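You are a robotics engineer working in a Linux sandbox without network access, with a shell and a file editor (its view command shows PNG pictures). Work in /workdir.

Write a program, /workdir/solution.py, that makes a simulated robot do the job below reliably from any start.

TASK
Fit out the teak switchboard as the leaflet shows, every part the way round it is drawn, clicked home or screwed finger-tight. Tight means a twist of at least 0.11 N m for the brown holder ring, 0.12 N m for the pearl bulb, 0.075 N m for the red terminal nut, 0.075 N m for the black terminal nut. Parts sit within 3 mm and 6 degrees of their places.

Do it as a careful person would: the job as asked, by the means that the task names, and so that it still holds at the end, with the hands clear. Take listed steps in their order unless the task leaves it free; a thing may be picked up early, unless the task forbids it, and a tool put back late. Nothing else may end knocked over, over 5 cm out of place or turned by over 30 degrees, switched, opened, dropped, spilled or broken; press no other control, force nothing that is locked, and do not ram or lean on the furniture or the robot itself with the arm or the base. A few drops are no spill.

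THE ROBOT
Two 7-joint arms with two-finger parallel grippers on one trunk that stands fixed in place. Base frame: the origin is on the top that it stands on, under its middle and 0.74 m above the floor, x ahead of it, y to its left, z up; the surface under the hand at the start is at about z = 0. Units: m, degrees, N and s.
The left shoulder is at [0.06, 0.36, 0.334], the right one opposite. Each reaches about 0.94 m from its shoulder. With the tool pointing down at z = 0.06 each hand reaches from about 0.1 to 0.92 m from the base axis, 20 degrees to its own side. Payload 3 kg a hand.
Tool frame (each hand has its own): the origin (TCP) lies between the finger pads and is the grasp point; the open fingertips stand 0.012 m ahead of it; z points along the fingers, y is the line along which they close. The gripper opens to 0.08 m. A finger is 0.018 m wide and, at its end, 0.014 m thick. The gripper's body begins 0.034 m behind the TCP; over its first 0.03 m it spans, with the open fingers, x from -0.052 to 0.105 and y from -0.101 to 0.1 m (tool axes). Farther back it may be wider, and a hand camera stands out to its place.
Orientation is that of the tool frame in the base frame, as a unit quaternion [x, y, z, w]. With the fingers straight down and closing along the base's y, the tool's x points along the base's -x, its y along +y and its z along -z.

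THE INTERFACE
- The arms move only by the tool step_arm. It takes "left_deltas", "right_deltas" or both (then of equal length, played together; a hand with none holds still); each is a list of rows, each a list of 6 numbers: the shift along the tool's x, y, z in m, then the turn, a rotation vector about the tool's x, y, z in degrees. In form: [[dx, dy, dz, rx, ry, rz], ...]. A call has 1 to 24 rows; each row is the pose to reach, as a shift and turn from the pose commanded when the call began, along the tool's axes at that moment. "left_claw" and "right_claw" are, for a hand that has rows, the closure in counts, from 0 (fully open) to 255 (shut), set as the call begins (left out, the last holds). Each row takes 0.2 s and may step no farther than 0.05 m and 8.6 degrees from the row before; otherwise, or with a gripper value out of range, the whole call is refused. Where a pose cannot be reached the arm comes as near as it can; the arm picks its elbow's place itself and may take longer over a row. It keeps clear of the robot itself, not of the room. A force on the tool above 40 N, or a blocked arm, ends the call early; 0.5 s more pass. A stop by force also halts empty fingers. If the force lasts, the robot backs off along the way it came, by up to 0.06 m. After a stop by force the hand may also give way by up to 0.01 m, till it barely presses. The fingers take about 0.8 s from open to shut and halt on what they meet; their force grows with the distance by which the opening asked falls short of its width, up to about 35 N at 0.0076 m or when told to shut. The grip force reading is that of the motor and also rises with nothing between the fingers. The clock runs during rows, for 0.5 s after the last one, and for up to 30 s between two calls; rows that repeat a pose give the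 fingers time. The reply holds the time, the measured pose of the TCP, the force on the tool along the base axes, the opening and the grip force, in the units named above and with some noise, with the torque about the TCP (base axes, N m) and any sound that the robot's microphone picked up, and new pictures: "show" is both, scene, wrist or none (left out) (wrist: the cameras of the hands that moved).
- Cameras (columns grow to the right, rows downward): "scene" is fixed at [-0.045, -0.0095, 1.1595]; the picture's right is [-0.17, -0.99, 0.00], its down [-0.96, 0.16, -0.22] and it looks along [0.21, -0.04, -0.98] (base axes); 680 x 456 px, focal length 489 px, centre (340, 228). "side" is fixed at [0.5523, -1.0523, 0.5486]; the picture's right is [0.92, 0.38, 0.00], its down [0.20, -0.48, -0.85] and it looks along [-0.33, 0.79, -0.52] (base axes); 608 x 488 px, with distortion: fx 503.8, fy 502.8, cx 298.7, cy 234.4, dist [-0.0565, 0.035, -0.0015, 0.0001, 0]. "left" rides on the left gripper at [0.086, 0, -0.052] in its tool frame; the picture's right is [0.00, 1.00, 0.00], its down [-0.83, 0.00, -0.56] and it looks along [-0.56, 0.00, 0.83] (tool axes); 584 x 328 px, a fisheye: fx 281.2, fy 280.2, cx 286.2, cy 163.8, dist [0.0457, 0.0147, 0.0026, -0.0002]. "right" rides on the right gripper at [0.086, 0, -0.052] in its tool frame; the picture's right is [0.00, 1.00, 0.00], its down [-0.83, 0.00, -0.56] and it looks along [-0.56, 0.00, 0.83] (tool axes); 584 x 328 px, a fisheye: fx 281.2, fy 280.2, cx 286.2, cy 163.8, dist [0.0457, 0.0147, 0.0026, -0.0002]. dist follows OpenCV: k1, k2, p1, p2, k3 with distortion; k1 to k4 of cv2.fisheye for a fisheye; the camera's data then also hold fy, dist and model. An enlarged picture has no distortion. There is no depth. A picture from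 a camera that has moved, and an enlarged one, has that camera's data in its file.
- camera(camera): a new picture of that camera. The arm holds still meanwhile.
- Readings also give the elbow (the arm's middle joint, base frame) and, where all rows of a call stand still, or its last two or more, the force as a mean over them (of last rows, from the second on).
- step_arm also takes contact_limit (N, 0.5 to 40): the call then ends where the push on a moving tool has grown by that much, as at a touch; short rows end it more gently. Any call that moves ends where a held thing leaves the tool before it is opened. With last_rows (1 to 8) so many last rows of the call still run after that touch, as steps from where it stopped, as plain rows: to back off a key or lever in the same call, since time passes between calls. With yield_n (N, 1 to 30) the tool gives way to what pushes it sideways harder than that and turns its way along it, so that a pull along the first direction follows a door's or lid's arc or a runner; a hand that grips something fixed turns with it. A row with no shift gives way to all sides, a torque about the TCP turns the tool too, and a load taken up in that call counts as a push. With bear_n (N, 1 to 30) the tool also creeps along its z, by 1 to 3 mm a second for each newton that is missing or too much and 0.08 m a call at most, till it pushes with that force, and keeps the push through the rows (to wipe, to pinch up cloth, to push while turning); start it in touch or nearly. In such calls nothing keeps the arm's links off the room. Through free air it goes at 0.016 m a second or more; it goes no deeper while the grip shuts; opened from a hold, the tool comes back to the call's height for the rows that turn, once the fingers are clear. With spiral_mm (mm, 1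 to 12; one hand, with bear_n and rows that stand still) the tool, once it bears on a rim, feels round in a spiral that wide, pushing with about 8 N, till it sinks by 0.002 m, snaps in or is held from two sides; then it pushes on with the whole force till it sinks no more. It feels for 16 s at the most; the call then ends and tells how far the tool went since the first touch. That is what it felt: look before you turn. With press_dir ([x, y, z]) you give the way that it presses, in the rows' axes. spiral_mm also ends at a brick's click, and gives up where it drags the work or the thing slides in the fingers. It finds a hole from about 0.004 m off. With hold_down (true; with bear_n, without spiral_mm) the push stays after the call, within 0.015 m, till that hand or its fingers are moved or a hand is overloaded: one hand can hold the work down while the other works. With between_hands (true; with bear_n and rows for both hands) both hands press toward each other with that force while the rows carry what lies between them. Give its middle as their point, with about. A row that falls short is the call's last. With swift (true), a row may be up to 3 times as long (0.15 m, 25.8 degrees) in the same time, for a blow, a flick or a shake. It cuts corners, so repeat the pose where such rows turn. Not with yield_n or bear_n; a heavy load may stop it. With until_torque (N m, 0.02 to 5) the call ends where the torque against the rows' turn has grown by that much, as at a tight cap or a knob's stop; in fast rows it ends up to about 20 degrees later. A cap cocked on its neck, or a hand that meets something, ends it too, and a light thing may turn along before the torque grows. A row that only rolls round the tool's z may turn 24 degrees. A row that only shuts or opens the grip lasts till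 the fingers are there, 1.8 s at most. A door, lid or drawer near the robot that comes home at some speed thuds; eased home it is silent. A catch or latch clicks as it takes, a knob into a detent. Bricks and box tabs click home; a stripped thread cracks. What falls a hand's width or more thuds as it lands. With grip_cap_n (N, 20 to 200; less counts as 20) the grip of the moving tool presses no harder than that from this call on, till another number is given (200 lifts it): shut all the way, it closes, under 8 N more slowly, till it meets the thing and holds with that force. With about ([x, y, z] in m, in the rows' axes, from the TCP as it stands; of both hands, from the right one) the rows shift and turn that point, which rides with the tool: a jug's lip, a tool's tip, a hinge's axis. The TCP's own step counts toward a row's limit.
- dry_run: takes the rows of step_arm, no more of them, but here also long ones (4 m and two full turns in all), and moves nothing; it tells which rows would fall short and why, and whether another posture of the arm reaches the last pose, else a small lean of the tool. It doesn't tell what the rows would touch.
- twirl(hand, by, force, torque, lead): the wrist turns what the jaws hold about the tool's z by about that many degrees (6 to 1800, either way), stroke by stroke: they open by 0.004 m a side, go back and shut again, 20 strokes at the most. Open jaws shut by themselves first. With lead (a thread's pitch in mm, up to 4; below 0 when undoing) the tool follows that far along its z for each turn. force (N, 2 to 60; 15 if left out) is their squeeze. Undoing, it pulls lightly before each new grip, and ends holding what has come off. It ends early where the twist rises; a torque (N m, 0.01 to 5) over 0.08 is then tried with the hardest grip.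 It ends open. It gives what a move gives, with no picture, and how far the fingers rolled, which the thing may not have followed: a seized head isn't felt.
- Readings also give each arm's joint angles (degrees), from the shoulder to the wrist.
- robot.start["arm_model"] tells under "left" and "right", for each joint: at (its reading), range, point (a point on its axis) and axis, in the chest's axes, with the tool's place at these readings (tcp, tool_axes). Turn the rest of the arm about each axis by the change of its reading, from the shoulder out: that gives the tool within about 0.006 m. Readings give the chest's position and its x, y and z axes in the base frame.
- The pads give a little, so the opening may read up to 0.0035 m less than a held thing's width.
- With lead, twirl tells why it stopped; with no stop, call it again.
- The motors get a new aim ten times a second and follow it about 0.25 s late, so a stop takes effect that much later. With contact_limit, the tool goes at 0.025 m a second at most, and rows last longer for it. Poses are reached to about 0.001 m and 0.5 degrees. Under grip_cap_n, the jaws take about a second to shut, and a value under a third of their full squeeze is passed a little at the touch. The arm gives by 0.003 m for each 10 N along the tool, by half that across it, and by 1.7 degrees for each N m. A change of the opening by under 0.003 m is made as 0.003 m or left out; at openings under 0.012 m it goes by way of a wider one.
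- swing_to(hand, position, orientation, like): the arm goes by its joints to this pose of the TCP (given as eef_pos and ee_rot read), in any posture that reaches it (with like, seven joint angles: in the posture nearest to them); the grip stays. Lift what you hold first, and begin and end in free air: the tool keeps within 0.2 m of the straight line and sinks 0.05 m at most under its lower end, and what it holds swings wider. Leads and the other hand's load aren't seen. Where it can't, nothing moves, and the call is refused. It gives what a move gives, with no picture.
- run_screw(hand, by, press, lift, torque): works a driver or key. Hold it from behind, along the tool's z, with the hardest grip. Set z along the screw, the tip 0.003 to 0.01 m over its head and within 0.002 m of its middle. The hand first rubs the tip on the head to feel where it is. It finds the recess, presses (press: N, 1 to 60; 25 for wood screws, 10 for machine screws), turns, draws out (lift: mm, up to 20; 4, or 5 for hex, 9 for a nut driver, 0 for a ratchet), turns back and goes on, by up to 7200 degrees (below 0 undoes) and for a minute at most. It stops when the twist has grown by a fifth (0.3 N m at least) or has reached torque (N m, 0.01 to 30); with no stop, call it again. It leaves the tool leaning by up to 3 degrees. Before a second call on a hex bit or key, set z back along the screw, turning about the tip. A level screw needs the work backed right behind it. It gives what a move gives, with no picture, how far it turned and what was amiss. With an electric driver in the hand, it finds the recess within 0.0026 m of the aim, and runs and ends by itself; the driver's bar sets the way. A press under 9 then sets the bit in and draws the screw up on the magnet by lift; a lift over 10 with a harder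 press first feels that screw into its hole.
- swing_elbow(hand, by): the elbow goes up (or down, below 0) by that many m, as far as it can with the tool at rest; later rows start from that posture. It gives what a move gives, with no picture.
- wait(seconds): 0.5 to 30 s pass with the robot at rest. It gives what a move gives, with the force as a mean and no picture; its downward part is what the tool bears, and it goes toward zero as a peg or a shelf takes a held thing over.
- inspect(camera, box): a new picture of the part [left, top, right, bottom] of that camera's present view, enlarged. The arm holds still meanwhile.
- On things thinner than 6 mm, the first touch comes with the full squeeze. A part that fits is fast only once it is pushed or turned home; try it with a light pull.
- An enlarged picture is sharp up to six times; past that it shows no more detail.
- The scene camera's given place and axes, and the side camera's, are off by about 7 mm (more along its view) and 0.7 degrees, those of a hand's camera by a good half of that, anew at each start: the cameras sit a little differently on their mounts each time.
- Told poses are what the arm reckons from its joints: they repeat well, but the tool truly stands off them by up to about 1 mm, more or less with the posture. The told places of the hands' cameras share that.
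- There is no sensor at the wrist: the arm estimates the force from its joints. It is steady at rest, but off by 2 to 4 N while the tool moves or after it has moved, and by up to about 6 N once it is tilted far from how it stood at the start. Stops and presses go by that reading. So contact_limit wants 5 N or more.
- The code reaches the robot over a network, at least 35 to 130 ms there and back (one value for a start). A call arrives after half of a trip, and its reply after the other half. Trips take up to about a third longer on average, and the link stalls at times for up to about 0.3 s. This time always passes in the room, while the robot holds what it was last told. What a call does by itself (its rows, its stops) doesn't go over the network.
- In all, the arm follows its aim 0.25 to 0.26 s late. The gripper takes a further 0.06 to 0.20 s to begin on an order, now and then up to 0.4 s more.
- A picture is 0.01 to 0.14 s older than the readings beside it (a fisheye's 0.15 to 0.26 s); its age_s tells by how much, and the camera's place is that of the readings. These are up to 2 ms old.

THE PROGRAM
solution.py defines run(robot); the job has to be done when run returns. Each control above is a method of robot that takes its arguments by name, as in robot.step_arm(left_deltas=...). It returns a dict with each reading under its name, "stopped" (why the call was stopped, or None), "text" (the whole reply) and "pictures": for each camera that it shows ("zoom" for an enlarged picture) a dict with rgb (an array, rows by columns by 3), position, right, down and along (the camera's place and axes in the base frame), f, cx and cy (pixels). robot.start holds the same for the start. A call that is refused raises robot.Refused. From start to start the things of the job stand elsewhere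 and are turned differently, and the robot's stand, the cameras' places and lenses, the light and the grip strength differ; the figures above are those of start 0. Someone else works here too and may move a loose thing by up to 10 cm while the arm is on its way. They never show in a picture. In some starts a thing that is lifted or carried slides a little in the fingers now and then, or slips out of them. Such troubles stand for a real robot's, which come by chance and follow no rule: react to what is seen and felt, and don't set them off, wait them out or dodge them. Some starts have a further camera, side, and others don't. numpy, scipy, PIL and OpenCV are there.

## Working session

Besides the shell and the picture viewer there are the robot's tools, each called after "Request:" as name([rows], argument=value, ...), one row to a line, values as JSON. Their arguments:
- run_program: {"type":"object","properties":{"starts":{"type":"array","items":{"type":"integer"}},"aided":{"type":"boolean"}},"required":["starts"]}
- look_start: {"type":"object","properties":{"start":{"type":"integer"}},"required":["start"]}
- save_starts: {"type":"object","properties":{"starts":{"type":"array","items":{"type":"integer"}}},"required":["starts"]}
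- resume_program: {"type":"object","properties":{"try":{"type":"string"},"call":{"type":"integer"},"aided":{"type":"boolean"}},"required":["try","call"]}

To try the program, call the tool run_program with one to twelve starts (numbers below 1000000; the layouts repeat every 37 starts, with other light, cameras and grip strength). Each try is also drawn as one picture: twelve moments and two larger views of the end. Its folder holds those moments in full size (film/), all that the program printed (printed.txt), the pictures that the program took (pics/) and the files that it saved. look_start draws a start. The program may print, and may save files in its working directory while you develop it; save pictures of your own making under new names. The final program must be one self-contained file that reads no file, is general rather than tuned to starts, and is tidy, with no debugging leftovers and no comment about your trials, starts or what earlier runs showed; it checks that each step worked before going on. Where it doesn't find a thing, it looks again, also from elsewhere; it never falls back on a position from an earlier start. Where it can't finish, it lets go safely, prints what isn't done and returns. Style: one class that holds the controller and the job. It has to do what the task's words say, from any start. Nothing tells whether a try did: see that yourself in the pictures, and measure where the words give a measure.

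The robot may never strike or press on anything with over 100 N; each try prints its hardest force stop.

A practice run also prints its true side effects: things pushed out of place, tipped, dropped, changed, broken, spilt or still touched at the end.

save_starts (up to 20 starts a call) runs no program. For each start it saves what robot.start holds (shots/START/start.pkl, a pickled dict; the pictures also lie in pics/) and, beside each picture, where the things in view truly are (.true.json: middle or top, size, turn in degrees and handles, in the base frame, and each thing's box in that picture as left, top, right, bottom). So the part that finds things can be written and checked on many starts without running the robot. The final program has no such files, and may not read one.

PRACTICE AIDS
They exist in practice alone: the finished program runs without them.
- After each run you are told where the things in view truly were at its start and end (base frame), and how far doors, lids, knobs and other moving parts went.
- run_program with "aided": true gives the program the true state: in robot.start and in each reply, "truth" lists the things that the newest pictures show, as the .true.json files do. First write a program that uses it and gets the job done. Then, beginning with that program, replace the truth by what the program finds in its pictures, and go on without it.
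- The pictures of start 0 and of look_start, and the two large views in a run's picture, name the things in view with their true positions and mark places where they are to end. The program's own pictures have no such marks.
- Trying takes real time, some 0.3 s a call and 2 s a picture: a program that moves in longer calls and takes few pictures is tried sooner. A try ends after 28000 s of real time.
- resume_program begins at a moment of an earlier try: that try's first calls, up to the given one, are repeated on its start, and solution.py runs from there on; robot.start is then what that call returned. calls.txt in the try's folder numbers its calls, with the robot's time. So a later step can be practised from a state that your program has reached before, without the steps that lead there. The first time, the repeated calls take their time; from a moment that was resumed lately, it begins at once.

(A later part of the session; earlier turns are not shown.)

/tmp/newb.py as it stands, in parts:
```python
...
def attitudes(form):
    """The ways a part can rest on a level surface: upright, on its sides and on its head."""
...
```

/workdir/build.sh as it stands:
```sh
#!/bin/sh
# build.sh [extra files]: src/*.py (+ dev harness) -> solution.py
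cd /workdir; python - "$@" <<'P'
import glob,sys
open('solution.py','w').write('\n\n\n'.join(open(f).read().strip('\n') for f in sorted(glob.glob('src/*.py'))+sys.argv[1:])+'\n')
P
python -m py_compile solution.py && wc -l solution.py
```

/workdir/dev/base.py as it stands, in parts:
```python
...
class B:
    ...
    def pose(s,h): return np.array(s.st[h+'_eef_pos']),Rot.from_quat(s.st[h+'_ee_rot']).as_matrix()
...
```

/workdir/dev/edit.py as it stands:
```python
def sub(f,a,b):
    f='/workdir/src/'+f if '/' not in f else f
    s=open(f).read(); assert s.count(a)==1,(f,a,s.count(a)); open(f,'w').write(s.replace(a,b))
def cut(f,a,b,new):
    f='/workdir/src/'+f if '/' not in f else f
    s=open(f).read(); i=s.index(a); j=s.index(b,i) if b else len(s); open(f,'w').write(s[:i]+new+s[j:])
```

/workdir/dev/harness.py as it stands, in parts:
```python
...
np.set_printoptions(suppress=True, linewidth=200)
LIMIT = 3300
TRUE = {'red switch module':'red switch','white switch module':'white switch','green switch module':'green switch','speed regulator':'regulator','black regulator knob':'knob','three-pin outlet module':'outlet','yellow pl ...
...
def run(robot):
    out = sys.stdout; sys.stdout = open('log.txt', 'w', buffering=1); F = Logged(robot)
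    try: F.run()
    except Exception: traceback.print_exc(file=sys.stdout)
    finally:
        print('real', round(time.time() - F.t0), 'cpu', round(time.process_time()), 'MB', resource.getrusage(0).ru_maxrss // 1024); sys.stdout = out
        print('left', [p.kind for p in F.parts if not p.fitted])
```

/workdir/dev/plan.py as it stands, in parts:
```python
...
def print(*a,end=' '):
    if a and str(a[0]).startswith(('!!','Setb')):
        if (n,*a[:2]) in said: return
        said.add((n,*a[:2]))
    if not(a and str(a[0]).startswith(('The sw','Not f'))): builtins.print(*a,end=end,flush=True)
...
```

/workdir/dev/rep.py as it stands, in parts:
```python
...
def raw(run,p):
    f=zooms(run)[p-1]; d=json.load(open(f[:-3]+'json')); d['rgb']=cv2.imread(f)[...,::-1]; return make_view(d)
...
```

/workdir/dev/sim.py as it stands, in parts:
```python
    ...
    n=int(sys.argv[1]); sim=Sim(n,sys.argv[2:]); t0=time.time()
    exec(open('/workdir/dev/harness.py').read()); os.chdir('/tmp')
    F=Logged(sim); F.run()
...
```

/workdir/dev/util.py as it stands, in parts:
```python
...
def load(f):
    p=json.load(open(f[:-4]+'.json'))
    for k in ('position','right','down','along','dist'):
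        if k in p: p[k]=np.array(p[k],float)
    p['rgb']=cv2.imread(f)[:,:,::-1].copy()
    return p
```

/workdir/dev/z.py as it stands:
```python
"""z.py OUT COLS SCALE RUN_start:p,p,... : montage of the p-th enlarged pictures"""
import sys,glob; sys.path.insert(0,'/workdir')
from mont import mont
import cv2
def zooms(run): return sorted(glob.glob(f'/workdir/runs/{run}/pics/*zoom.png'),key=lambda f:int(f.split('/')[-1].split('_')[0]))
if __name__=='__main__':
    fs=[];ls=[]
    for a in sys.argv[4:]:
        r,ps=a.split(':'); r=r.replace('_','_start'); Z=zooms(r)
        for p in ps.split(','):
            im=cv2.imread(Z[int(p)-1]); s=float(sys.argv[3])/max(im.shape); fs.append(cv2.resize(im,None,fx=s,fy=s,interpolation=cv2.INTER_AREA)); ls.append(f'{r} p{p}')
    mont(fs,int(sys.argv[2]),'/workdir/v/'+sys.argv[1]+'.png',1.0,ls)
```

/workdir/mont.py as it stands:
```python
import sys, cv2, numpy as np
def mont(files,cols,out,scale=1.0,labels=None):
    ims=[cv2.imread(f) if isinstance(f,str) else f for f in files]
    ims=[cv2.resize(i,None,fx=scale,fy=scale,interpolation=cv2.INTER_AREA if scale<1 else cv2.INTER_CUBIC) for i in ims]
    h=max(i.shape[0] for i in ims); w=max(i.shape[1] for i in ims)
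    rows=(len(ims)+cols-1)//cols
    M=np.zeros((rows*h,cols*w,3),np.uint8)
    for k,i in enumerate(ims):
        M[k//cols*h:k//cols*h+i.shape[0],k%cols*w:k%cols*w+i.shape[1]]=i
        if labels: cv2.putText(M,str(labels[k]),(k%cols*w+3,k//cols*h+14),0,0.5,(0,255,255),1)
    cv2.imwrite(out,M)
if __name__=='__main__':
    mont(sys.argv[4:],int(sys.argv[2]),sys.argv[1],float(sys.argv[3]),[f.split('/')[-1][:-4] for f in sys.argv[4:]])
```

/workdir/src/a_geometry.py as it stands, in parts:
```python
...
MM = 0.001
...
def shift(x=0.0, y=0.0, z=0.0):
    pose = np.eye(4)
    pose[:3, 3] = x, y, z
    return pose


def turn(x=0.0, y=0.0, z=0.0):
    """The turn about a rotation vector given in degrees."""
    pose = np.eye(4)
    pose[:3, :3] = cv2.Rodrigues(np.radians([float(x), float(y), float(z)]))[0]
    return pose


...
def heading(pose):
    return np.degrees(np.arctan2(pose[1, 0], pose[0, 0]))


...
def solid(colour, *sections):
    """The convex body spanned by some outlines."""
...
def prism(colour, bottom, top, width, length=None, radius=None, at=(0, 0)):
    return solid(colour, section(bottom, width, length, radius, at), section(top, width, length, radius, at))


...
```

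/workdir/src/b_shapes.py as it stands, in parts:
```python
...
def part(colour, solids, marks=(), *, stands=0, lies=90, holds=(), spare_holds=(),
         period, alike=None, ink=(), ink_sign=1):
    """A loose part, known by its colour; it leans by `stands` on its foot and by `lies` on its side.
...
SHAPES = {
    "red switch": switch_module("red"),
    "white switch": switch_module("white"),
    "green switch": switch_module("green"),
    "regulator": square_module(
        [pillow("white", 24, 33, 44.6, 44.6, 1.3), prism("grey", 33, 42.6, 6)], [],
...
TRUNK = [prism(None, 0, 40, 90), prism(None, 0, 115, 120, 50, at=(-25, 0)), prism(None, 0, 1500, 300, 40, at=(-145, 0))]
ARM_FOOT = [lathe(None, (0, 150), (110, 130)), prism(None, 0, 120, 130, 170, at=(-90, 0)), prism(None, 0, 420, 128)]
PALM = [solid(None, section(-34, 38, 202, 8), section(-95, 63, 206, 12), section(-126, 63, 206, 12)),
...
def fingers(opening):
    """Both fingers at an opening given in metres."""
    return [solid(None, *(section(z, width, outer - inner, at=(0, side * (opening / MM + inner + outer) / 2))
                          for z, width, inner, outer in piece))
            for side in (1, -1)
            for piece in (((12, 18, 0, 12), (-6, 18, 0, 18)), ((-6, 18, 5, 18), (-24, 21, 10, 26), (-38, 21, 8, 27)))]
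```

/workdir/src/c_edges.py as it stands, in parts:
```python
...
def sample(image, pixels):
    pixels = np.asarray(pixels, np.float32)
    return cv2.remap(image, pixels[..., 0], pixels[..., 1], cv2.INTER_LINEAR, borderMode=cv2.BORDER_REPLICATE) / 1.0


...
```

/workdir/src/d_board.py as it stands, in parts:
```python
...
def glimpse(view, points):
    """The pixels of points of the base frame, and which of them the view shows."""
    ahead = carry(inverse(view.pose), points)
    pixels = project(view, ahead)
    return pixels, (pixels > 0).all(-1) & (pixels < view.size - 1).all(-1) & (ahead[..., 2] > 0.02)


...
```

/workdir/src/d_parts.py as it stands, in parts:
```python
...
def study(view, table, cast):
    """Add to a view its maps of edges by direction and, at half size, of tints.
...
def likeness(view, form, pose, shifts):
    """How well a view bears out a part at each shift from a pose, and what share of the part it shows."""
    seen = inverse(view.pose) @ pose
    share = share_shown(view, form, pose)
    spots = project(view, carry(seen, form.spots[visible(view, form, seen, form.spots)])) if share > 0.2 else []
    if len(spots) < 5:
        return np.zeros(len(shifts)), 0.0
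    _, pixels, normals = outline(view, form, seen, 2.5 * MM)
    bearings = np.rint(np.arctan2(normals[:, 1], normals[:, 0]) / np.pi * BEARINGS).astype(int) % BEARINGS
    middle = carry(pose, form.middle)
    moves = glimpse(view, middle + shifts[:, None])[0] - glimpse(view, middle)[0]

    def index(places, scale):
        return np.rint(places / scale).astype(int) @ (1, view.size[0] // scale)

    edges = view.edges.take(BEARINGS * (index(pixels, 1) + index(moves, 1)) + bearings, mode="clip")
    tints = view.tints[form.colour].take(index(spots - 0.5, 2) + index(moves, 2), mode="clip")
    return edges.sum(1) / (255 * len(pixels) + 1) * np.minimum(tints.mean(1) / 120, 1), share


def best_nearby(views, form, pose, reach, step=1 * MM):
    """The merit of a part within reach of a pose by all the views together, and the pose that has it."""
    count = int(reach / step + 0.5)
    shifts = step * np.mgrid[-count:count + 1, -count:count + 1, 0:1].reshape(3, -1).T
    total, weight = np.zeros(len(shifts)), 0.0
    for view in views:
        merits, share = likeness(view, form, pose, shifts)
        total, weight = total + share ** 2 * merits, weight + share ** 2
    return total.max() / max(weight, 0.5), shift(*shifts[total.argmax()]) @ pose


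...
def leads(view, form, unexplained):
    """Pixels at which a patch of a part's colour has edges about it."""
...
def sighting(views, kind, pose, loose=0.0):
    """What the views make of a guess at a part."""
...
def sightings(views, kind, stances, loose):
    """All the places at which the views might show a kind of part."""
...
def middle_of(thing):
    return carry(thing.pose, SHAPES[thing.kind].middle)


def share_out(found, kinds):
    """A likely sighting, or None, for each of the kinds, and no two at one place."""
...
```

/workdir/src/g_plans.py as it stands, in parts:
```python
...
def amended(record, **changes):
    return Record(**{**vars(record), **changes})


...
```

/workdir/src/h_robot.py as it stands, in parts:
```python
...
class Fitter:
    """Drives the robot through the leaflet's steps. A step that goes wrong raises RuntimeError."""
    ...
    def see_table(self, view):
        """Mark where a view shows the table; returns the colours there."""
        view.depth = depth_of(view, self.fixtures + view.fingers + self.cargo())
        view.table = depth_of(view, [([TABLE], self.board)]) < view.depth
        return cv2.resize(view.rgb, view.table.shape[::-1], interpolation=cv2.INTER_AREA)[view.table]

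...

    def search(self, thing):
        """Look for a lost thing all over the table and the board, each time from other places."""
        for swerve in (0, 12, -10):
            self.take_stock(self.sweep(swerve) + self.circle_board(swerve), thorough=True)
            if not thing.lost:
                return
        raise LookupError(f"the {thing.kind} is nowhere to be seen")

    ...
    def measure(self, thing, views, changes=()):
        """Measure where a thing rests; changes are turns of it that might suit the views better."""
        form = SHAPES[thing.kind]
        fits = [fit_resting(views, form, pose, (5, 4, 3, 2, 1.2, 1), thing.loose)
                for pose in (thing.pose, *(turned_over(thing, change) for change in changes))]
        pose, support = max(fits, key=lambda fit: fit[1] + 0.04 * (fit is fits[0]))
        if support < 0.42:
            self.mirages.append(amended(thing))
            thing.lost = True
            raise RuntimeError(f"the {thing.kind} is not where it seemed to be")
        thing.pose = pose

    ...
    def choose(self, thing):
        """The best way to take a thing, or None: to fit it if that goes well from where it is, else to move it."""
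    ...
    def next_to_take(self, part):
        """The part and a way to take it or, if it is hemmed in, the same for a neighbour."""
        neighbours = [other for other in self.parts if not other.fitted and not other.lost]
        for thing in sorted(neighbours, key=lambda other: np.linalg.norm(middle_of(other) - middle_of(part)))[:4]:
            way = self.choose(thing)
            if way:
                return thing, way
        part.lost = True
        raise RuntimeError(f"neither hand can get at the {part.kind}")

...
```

```bash
cd /workdir; export OMP_NUM_THREADS=1 OPENBLAS_NUM_THREADS=1; cat >> dev/rep.py <<'E'
def stream(f):
    out=[]
    with open(f,'rb') as g:
        while 1:
            try: out.append(pickle.load(g))
            except EOFError: return out
class Stub:
    Refused=ZeroDivisionError
    start=pickle.load(open('/workdir/shots/0/start.pkl','rb'))
def restore(run,p=None):
    """a Fitter as it stood at picture p, and a function giving any picture's view"""
    L={l['p']:l for l in stream(f'/workdir/runs/{run}/looks.pkl')}; S=stream(f'/workdir/runs/{run}/states.pkl')
    F=Fitter(Stub); st=[s for s in S if p is None or s['pics']<=p][-1:] or S[:1]; vars(F).update(st[0])
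    if p: F.things=L[p]['things']; F.parts=F.things[:17]; F.round_rest=F.things[17]; F.load=L[p]['load']
    def V(p):
        l=L[p]; v=raw(run,p); v.eye=F.eyes[l['hand']]; v.pose=v.told@v.eye.error; v.fingers=[(fingers(l['opening']),l['tool'])]; v.l=l; return v
    return F,V
E
cat > /tmp/fz.py <<'E'
exec(open('/workdir/dev/rep.py').read())
F,V=restore('015_start32'); F.load=None; vs=[V(p) for p in range(1,21)]
for v in vs: F.see_table(v); study(v,v.table,v.eye.grey); v.unexplained=cv2.resize(np.float32(v.table),tuple(v.size//2))
form=SHAPES['fuse carrier']; ims=[]
for o in sightings(vs,'fuse carrier',form.attitudes[:1],0):
    if o.merit>.4: print(round(o.merit,2),middle_of(o)*1e3,heading(o.pose))
    if o.merit>.5 and o.pose[0,3]<.1: bad=o
good=sighting(vs,'fuse carrier',shift(.493,-.079)@turn(z=5)); print('true',good.merit)
for o in (good,bad):
  for k,v in enumerate(vs):
    px,ok=glimpse(v,middle_of(o))
    if ok:
        m,s=likeness(v,form,o.pose,np.zeros((1,3))); im=cv2.copyMakeBorder(np.ascontiguousarray(v.rgb[...,::-1]),60,60,60,60,0)[int(px[1]):int(px[1])+120,int(px[0]):int(px[0])+120]
        ims.append((im,f'{k+1} m{m[0]:.2f} s{s:.2f} L{int(any(np.linalg.norm(l-px)<25 for l in leads(v,form,v.unexplained)))}'))
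mont([i for i,_ in ims],7,'v/fz.png',1.6,[l for _,l in ims])
E
python /tmp/fz.py
```

```text
0.6 [  37.81 -278.61   18.  ] 100.0
0.74 [430.34 121.61  18.  ] 62.300884849559566
0.57 [492.8  -78.44  18.  ] 6.906445466199579
0.45 [ 558.18 -301.06   18.  ] 6.305982357086038
0.58 [  38.16 -441.37   18.  ] 80.0
0.61 [ 37.35 279.52  18.  ] 80.0
0.74 [430.32 121.63  18.  ] 62.3228491816251
true 0.5995007919777988
```

View /workdir/v/fz.png

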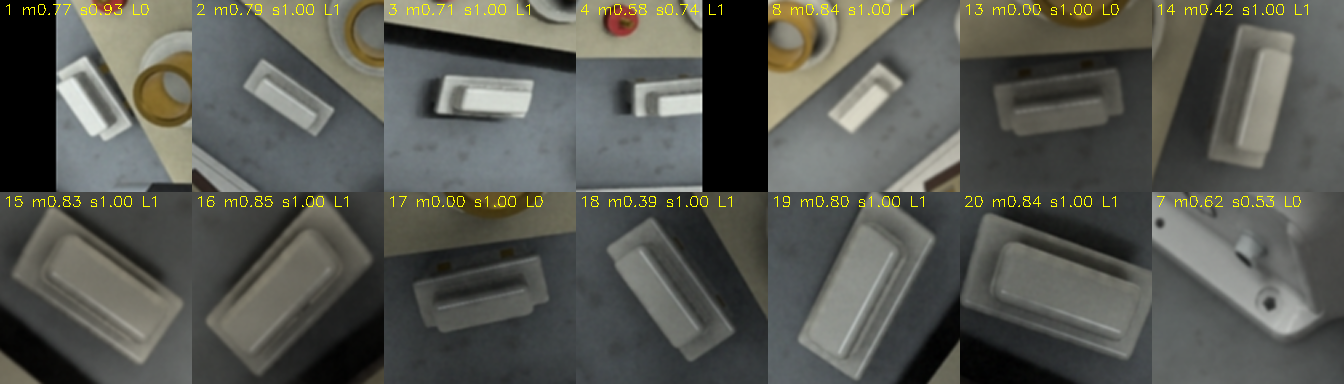

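```bash
cd /workdir; export OMP_NUM_THREADS=1 OPENBLAS_NUM_THREADS=1; cat > /tmp/fz.py <<'E'
exec(open('/workdir/dev/rep.py').read())
F,V=restore('015_start32'); ims=[]
for p,y0 in ((7,.36),(1,-.36),(6,-.36),(4,-.36)):
    v=V(p); y0=.36*(1 if v.l['hand']=='left' else -1)
    g=np.moveaxis(np.mgrid[.2:-.12:-.001,y0+.16:y0-.16:-.001,.012:1][...,0],0,-1); px,ok=glimpse(v,g)
    im=np.ascontiguousarray(np.uint8(sample(v.rgb,px)*ok[...,None])[...,::-1])
    for k in range(0,320,20): im[k,::4]=im[::4,k]=(0,255,255)
    cv2.circle(im,(160,140),75,(0,0,255)); ims.append(im[:320,:320])
mont(ims,4,'v/fz.png',1.1)
E
python /tmp/fz.py; cat dev/t_parts.py | head -40
```

```text
exec(open('/workdir/dev/world.py').read())
TABLE=[prism(None,-60,-42,1160,800,at=(0,20))]
def prep(S,B,L):
    cast={}
    for v in S:
        v.depth=depth_of(v,scenery(v,B,L)); v.table=depth_of(v,[(TABLE,B)])<v.depth
        if v.table.mean()>.1: cast.setdefault(v.hand,[]).append(np.median(cv2.resize(v.rgb,v.table.shape[::-1],interpolation=cv2.INTER_AREA)[v.table],0))
    for v in S:
        c=np.mean(cast[v.hand],0); study(v,v.table,c/c.mean()); v.unexplained=cv2.resize(v.table.astype('f4'),tuple(v.size//2))
if __name__=='__main__':
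  for k,F in SHAPES.items(): print(k,[(round(lean(a)),round(carry(a,F.middle)[2]*1e3)) for a in F.attitudes],end='; ') if len(sys.argv)>9 else 0
  for n in sys.argv[1:9]:
    V,B,L=scene_of(f'011_start{n}'); S=[v for v in V if v.tag=='survey']+[v for v in V if v.tag=='board' and v.hand=='right']
    t=time.time(); prep(S,B,L); t1=time.time()-t
    T={(t['name'],round(t['centre'][0],2)):t for v in S for t in v.truth}.values()
    found=[]
    for k,F in SHAPES.items(): found+=sightings(S,k,F.attitudes[1:2] if k=='tester' else F.attitudes[:1],0)
    found=[f for f in found if (abs(carry(inverse(B),middle_of(f))[:2])>(.166,.086)).any()]
    kinds=[s.kind for s in SEATS]+['square rest','round rest']
    R=share_out(found,kinds); print('\n==',n,round(t1,1),round(time.time()-t,1),len(found),'missing',[k for k in set(kinds) if kinds.count(k)>sum(r.kind==k for r in R)])
    for r in R:
        e=min([np.linalg.norm((middle_of(r)-t['centre'])[:2]) for t in T if NAMES[t['name']]==r.kind] or [0])
        other=max([f.merit for f in found if f.kind==r.kind and all(np.linalg.norm((middle_of(f)-middle_of(q))[:2])>.025 for q in R)] or [0])
        rival=max([(f.merit,f.kind[:5]) for f in found if f.kind!=r.kind and np.linalg.norm((middle_of(f)-middle_of(r))[:2])<.025] or [(0,'')])
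        print(f"{r.kind[:3]}{r.kind.split()[-1][0]} {r.merit*100:.0f}"+(f"/{other*100:.0f}" if other>.33 else '')+(f"/{rival[1]}{rival[0]*100:.0f}" if rival[0]>r.merit-.12 else '')+(f" ERR{e*1e3:.0f}" if e>.002 else ''),end=', ')
```

View /workdir/v/fz.png

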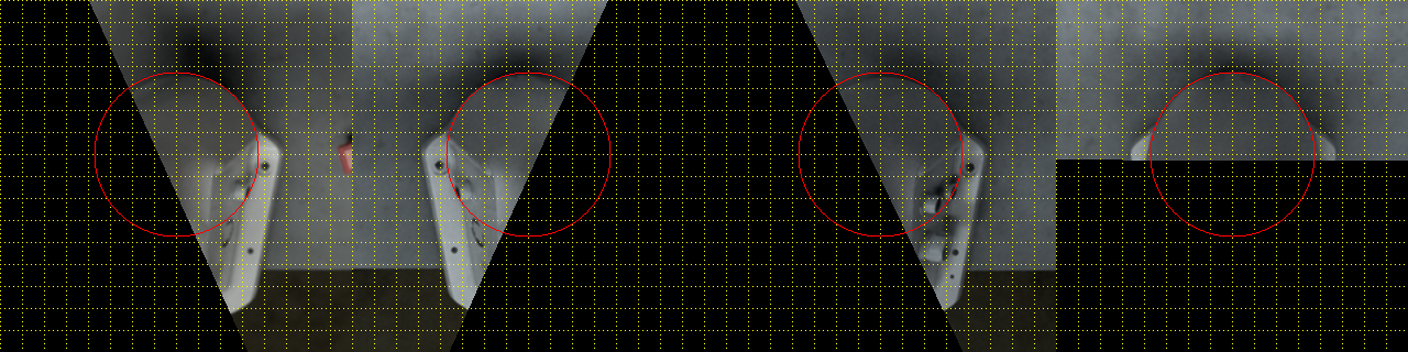

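```bash
cd /workdir; export OMP_NUM_THREADS=1 OPENBLAS_NUM_THREADS=1; cat > /tmp/e3.py <<'E'
exec(open('/workdir/dev/edit.py').read())
sub('b_shapes.py','''prism(None, 0, 420, 128)]''','''prism(None, 0, 420, 128),
            solid(None, MM * np.array([(x, side * y, z) for x, y in ((22, 75), (2, 96), (-140, 72))
                                       for side in (1, -1) for z in (0, 16)]))]''')
sub('d_parts.py','''    """How well a view bears out a part at each shift from a pose, and what share of the part it shows."""''',
'''    """How well a view's edges and tints suit a part at each shift from a pose, and what share of it the view shows."""''')
sub('d_parts.py','return np.zeros(len(shifts)), 0.0\n    _, pixels','return np.zeros((2, len(shifts))), 0.0\n    _, pixels')
sub('d_parts.py','return edges.sum(1) / (255 * len(pixels) + 1) * np.minimum(tints.mean(1) / 120, 1), share','return np.array([edges.sum(1) / (255 * len(pixels) + 1), tints.mean(1) / 120]), share')
sub('d_parts.py','''    total, weight = np.zeros(len(shifts)), 0.0
''','''    total, weight = np.zeros((2, len(shifts))), 1e-9
''')
sub('d_parts.py','''        merits, share = likeness(view, form, pose, shifts)
        total, weight = total + share ** 2 * merits, weight + share ** 2
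    return total.max() / max(weight, 0.5), shift(*shifts[total.argmax()]) @ pose''','''        scores, share = likeness(view, form, pose, shifts)
        total, weight = total + share ** 2 * scores, weight + share ** 2
    merits = total[0] / max(weight, 0.5) * np.minimum(total[1] / weight, 1)
    return merits.max(), shift(*shifts[merits.argmax()]) @ pose''')
sub('h_robot.py','''        neighbours = [other for other in self.parts if not other.fitted and not other.lost]
        for thing in sorted(neighbours, key=lambda other: np.linalg.norm(middle_of(other) - middle_of(part)))[:4]:
            way = self.choose(thing)
            if way:
                return thing, way
        part.lost = True
''','''        def distance(other):
            return np.linalg.norm(middle_of(other) - middle_of(part))

        for thing in sorted((other for other in self.parts if not other.fitted and not other.lost), key=distance):
            way = distance(thing) < 0.14 and self.choose(thing)
            if way:
                return thing, way
        self.doubt(part)
''')
sub('h_robot.py','''            self.mirages.append(amended(thing))
            thing.lost = True
''','''            self.doubt(thing)
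''')
sub('h_robot.py','''    def search(self, thing):''','''    def doubt(self, thing):
        self.mirages.append(amended(thing))
        thing.lost = True

    def search(self, thing):''')
sub('/workdir/dev/t_parts.py','R=share_out(found,kinds);','R=[r for r in share_out(found,kinds) if r];')
sub('/workdir/dev/harness.py','    except Exception: traceback','    except SystemError: print("WATCHDOG")\n    except Exception: traceback')
E
python /tmp/e3.py; (timeout 280 python dev/t_parts.py 3 32 23 13 > /tmp/a.txt 2>&1 &); timeout 280 python dev/t_parts.py 10 22 0 1; sleep 8; cat /tmp/a.txt
```

```text
== 10 2.1 21.8 249 missing []
reds 79, whis 66, gres 76, regr 84/outle77, outo 81/regul80, fusc 74, fusc 78, oral 83, blul 83, redn 95, blan 91, grec 72/35, bluc 90, test 83, knok 84, holr 75, bulb 68, squr 82, rour 68, 
== 22 1.9 20.6 251 missing []
reds 79, whis 69, gres 75, regr 74/outle68, outo 67/regul65, fusc 85, fusc 76 ERR2, oral 86, blul 76, redn 91, blan 71 ERR2, grec 66/37, bluc 89, test 75, knok 78 ERR2, holr 96, bulb 82, squr 77, rour 64, 
== 0 2.0 21.8 225 missing []
reds 83, whis 62/fuse 58, gres 76, regr 85/outle75, outo 84, fusc 77, fusc 80, oral 82, blul 78, redn 92, blan 86, grec 73/42, bluc 91, test 76, knok 73 ERR2, holr 91, bulb 71, squr 80, rour 68, 
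== 1 2.0 22.5 249 missing []
reds 84, whis 66, gres 75, regr 82/outle76, outo 87, fusc 81, fusc 74, oral 68 ERR2, blul 77, redn 97, blan 85, grec 71/36, bluc 92, test 73, knok 84, holr 97, bulb 84, squr 81, rour 64/knob54, 
== 3 2.4 21.8 238 missing ['tester']
reds 81 ERR2, whis 63/outle62, gres 75, regr 81/outle75, outo 75/regul69, fusc 75, fusc 74, oral 86 ERR2, blul 84, redn 96, blan 87, grec 70/38, bluc 93, knok 86, holr 90, bulb 78, squr 83, rour 66, 
== 32 1.9 21.6 251 missing []
reds 88 ERR2, whis 64, gres 70, regr 81/outle75, outo 76/regul70, fusc 75, fusc 72, oral 81, blul 84, redn 94, blan 91, grec 74/41, bluc 89, test 57 ERR12, knok 91/35, holr 93, bulb 72, squr 82, rour 68, 
== 23 1.9 22.4 278 missing []
reds 85, whis 61/fuse 49, gres 64, regr 69/outle62, outo 77/regul75, fusc 72 ERR3, fusc 68, oral 82, blul 75, redn 88, blan 71, grec 69/knob61 ERR3, bluc 76, test 74, knok 84 ERR2, holr 89, bulb 79, squr 84, rour 65, 
== 13 2.0 21.8 229 missing []
reds 81, whis 64/fuse 59, gres 71, regr 84/outle77, outo 79/regul75, fusc 76, fusc 79 ERR2, oral 90, blul 81, redn 95 ERR2, blan 91, grec 69/39, bluc 92, test 75, knok 73 ERR2, holr 93, bulb 79, squr 82, rour 66, 
```

```bash
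cd /workdir; export OMP_NUM_THREADS=1 OPENBLAS_NUM_THREADS=1; echo 2000 > SIMLIMIT; sed -i 's/^LIMIT = 3300/LIMIT = 3900/' dev/harness.py; ./build.sh dev/harness.py; (cd /tmp; timeout 300 python /workdir/dev/sim.py 1 > /tmp/sim0.txt 2>&1); grep -E "Setback|Error|Trace|!!" /tmp/sim0.txt; tail -2 /tmp/sim0.txt
```

```text
1842 solution.py
The switchboard is fitted out.
sim 1136 real 81 pics 123 MB 212 left []
```

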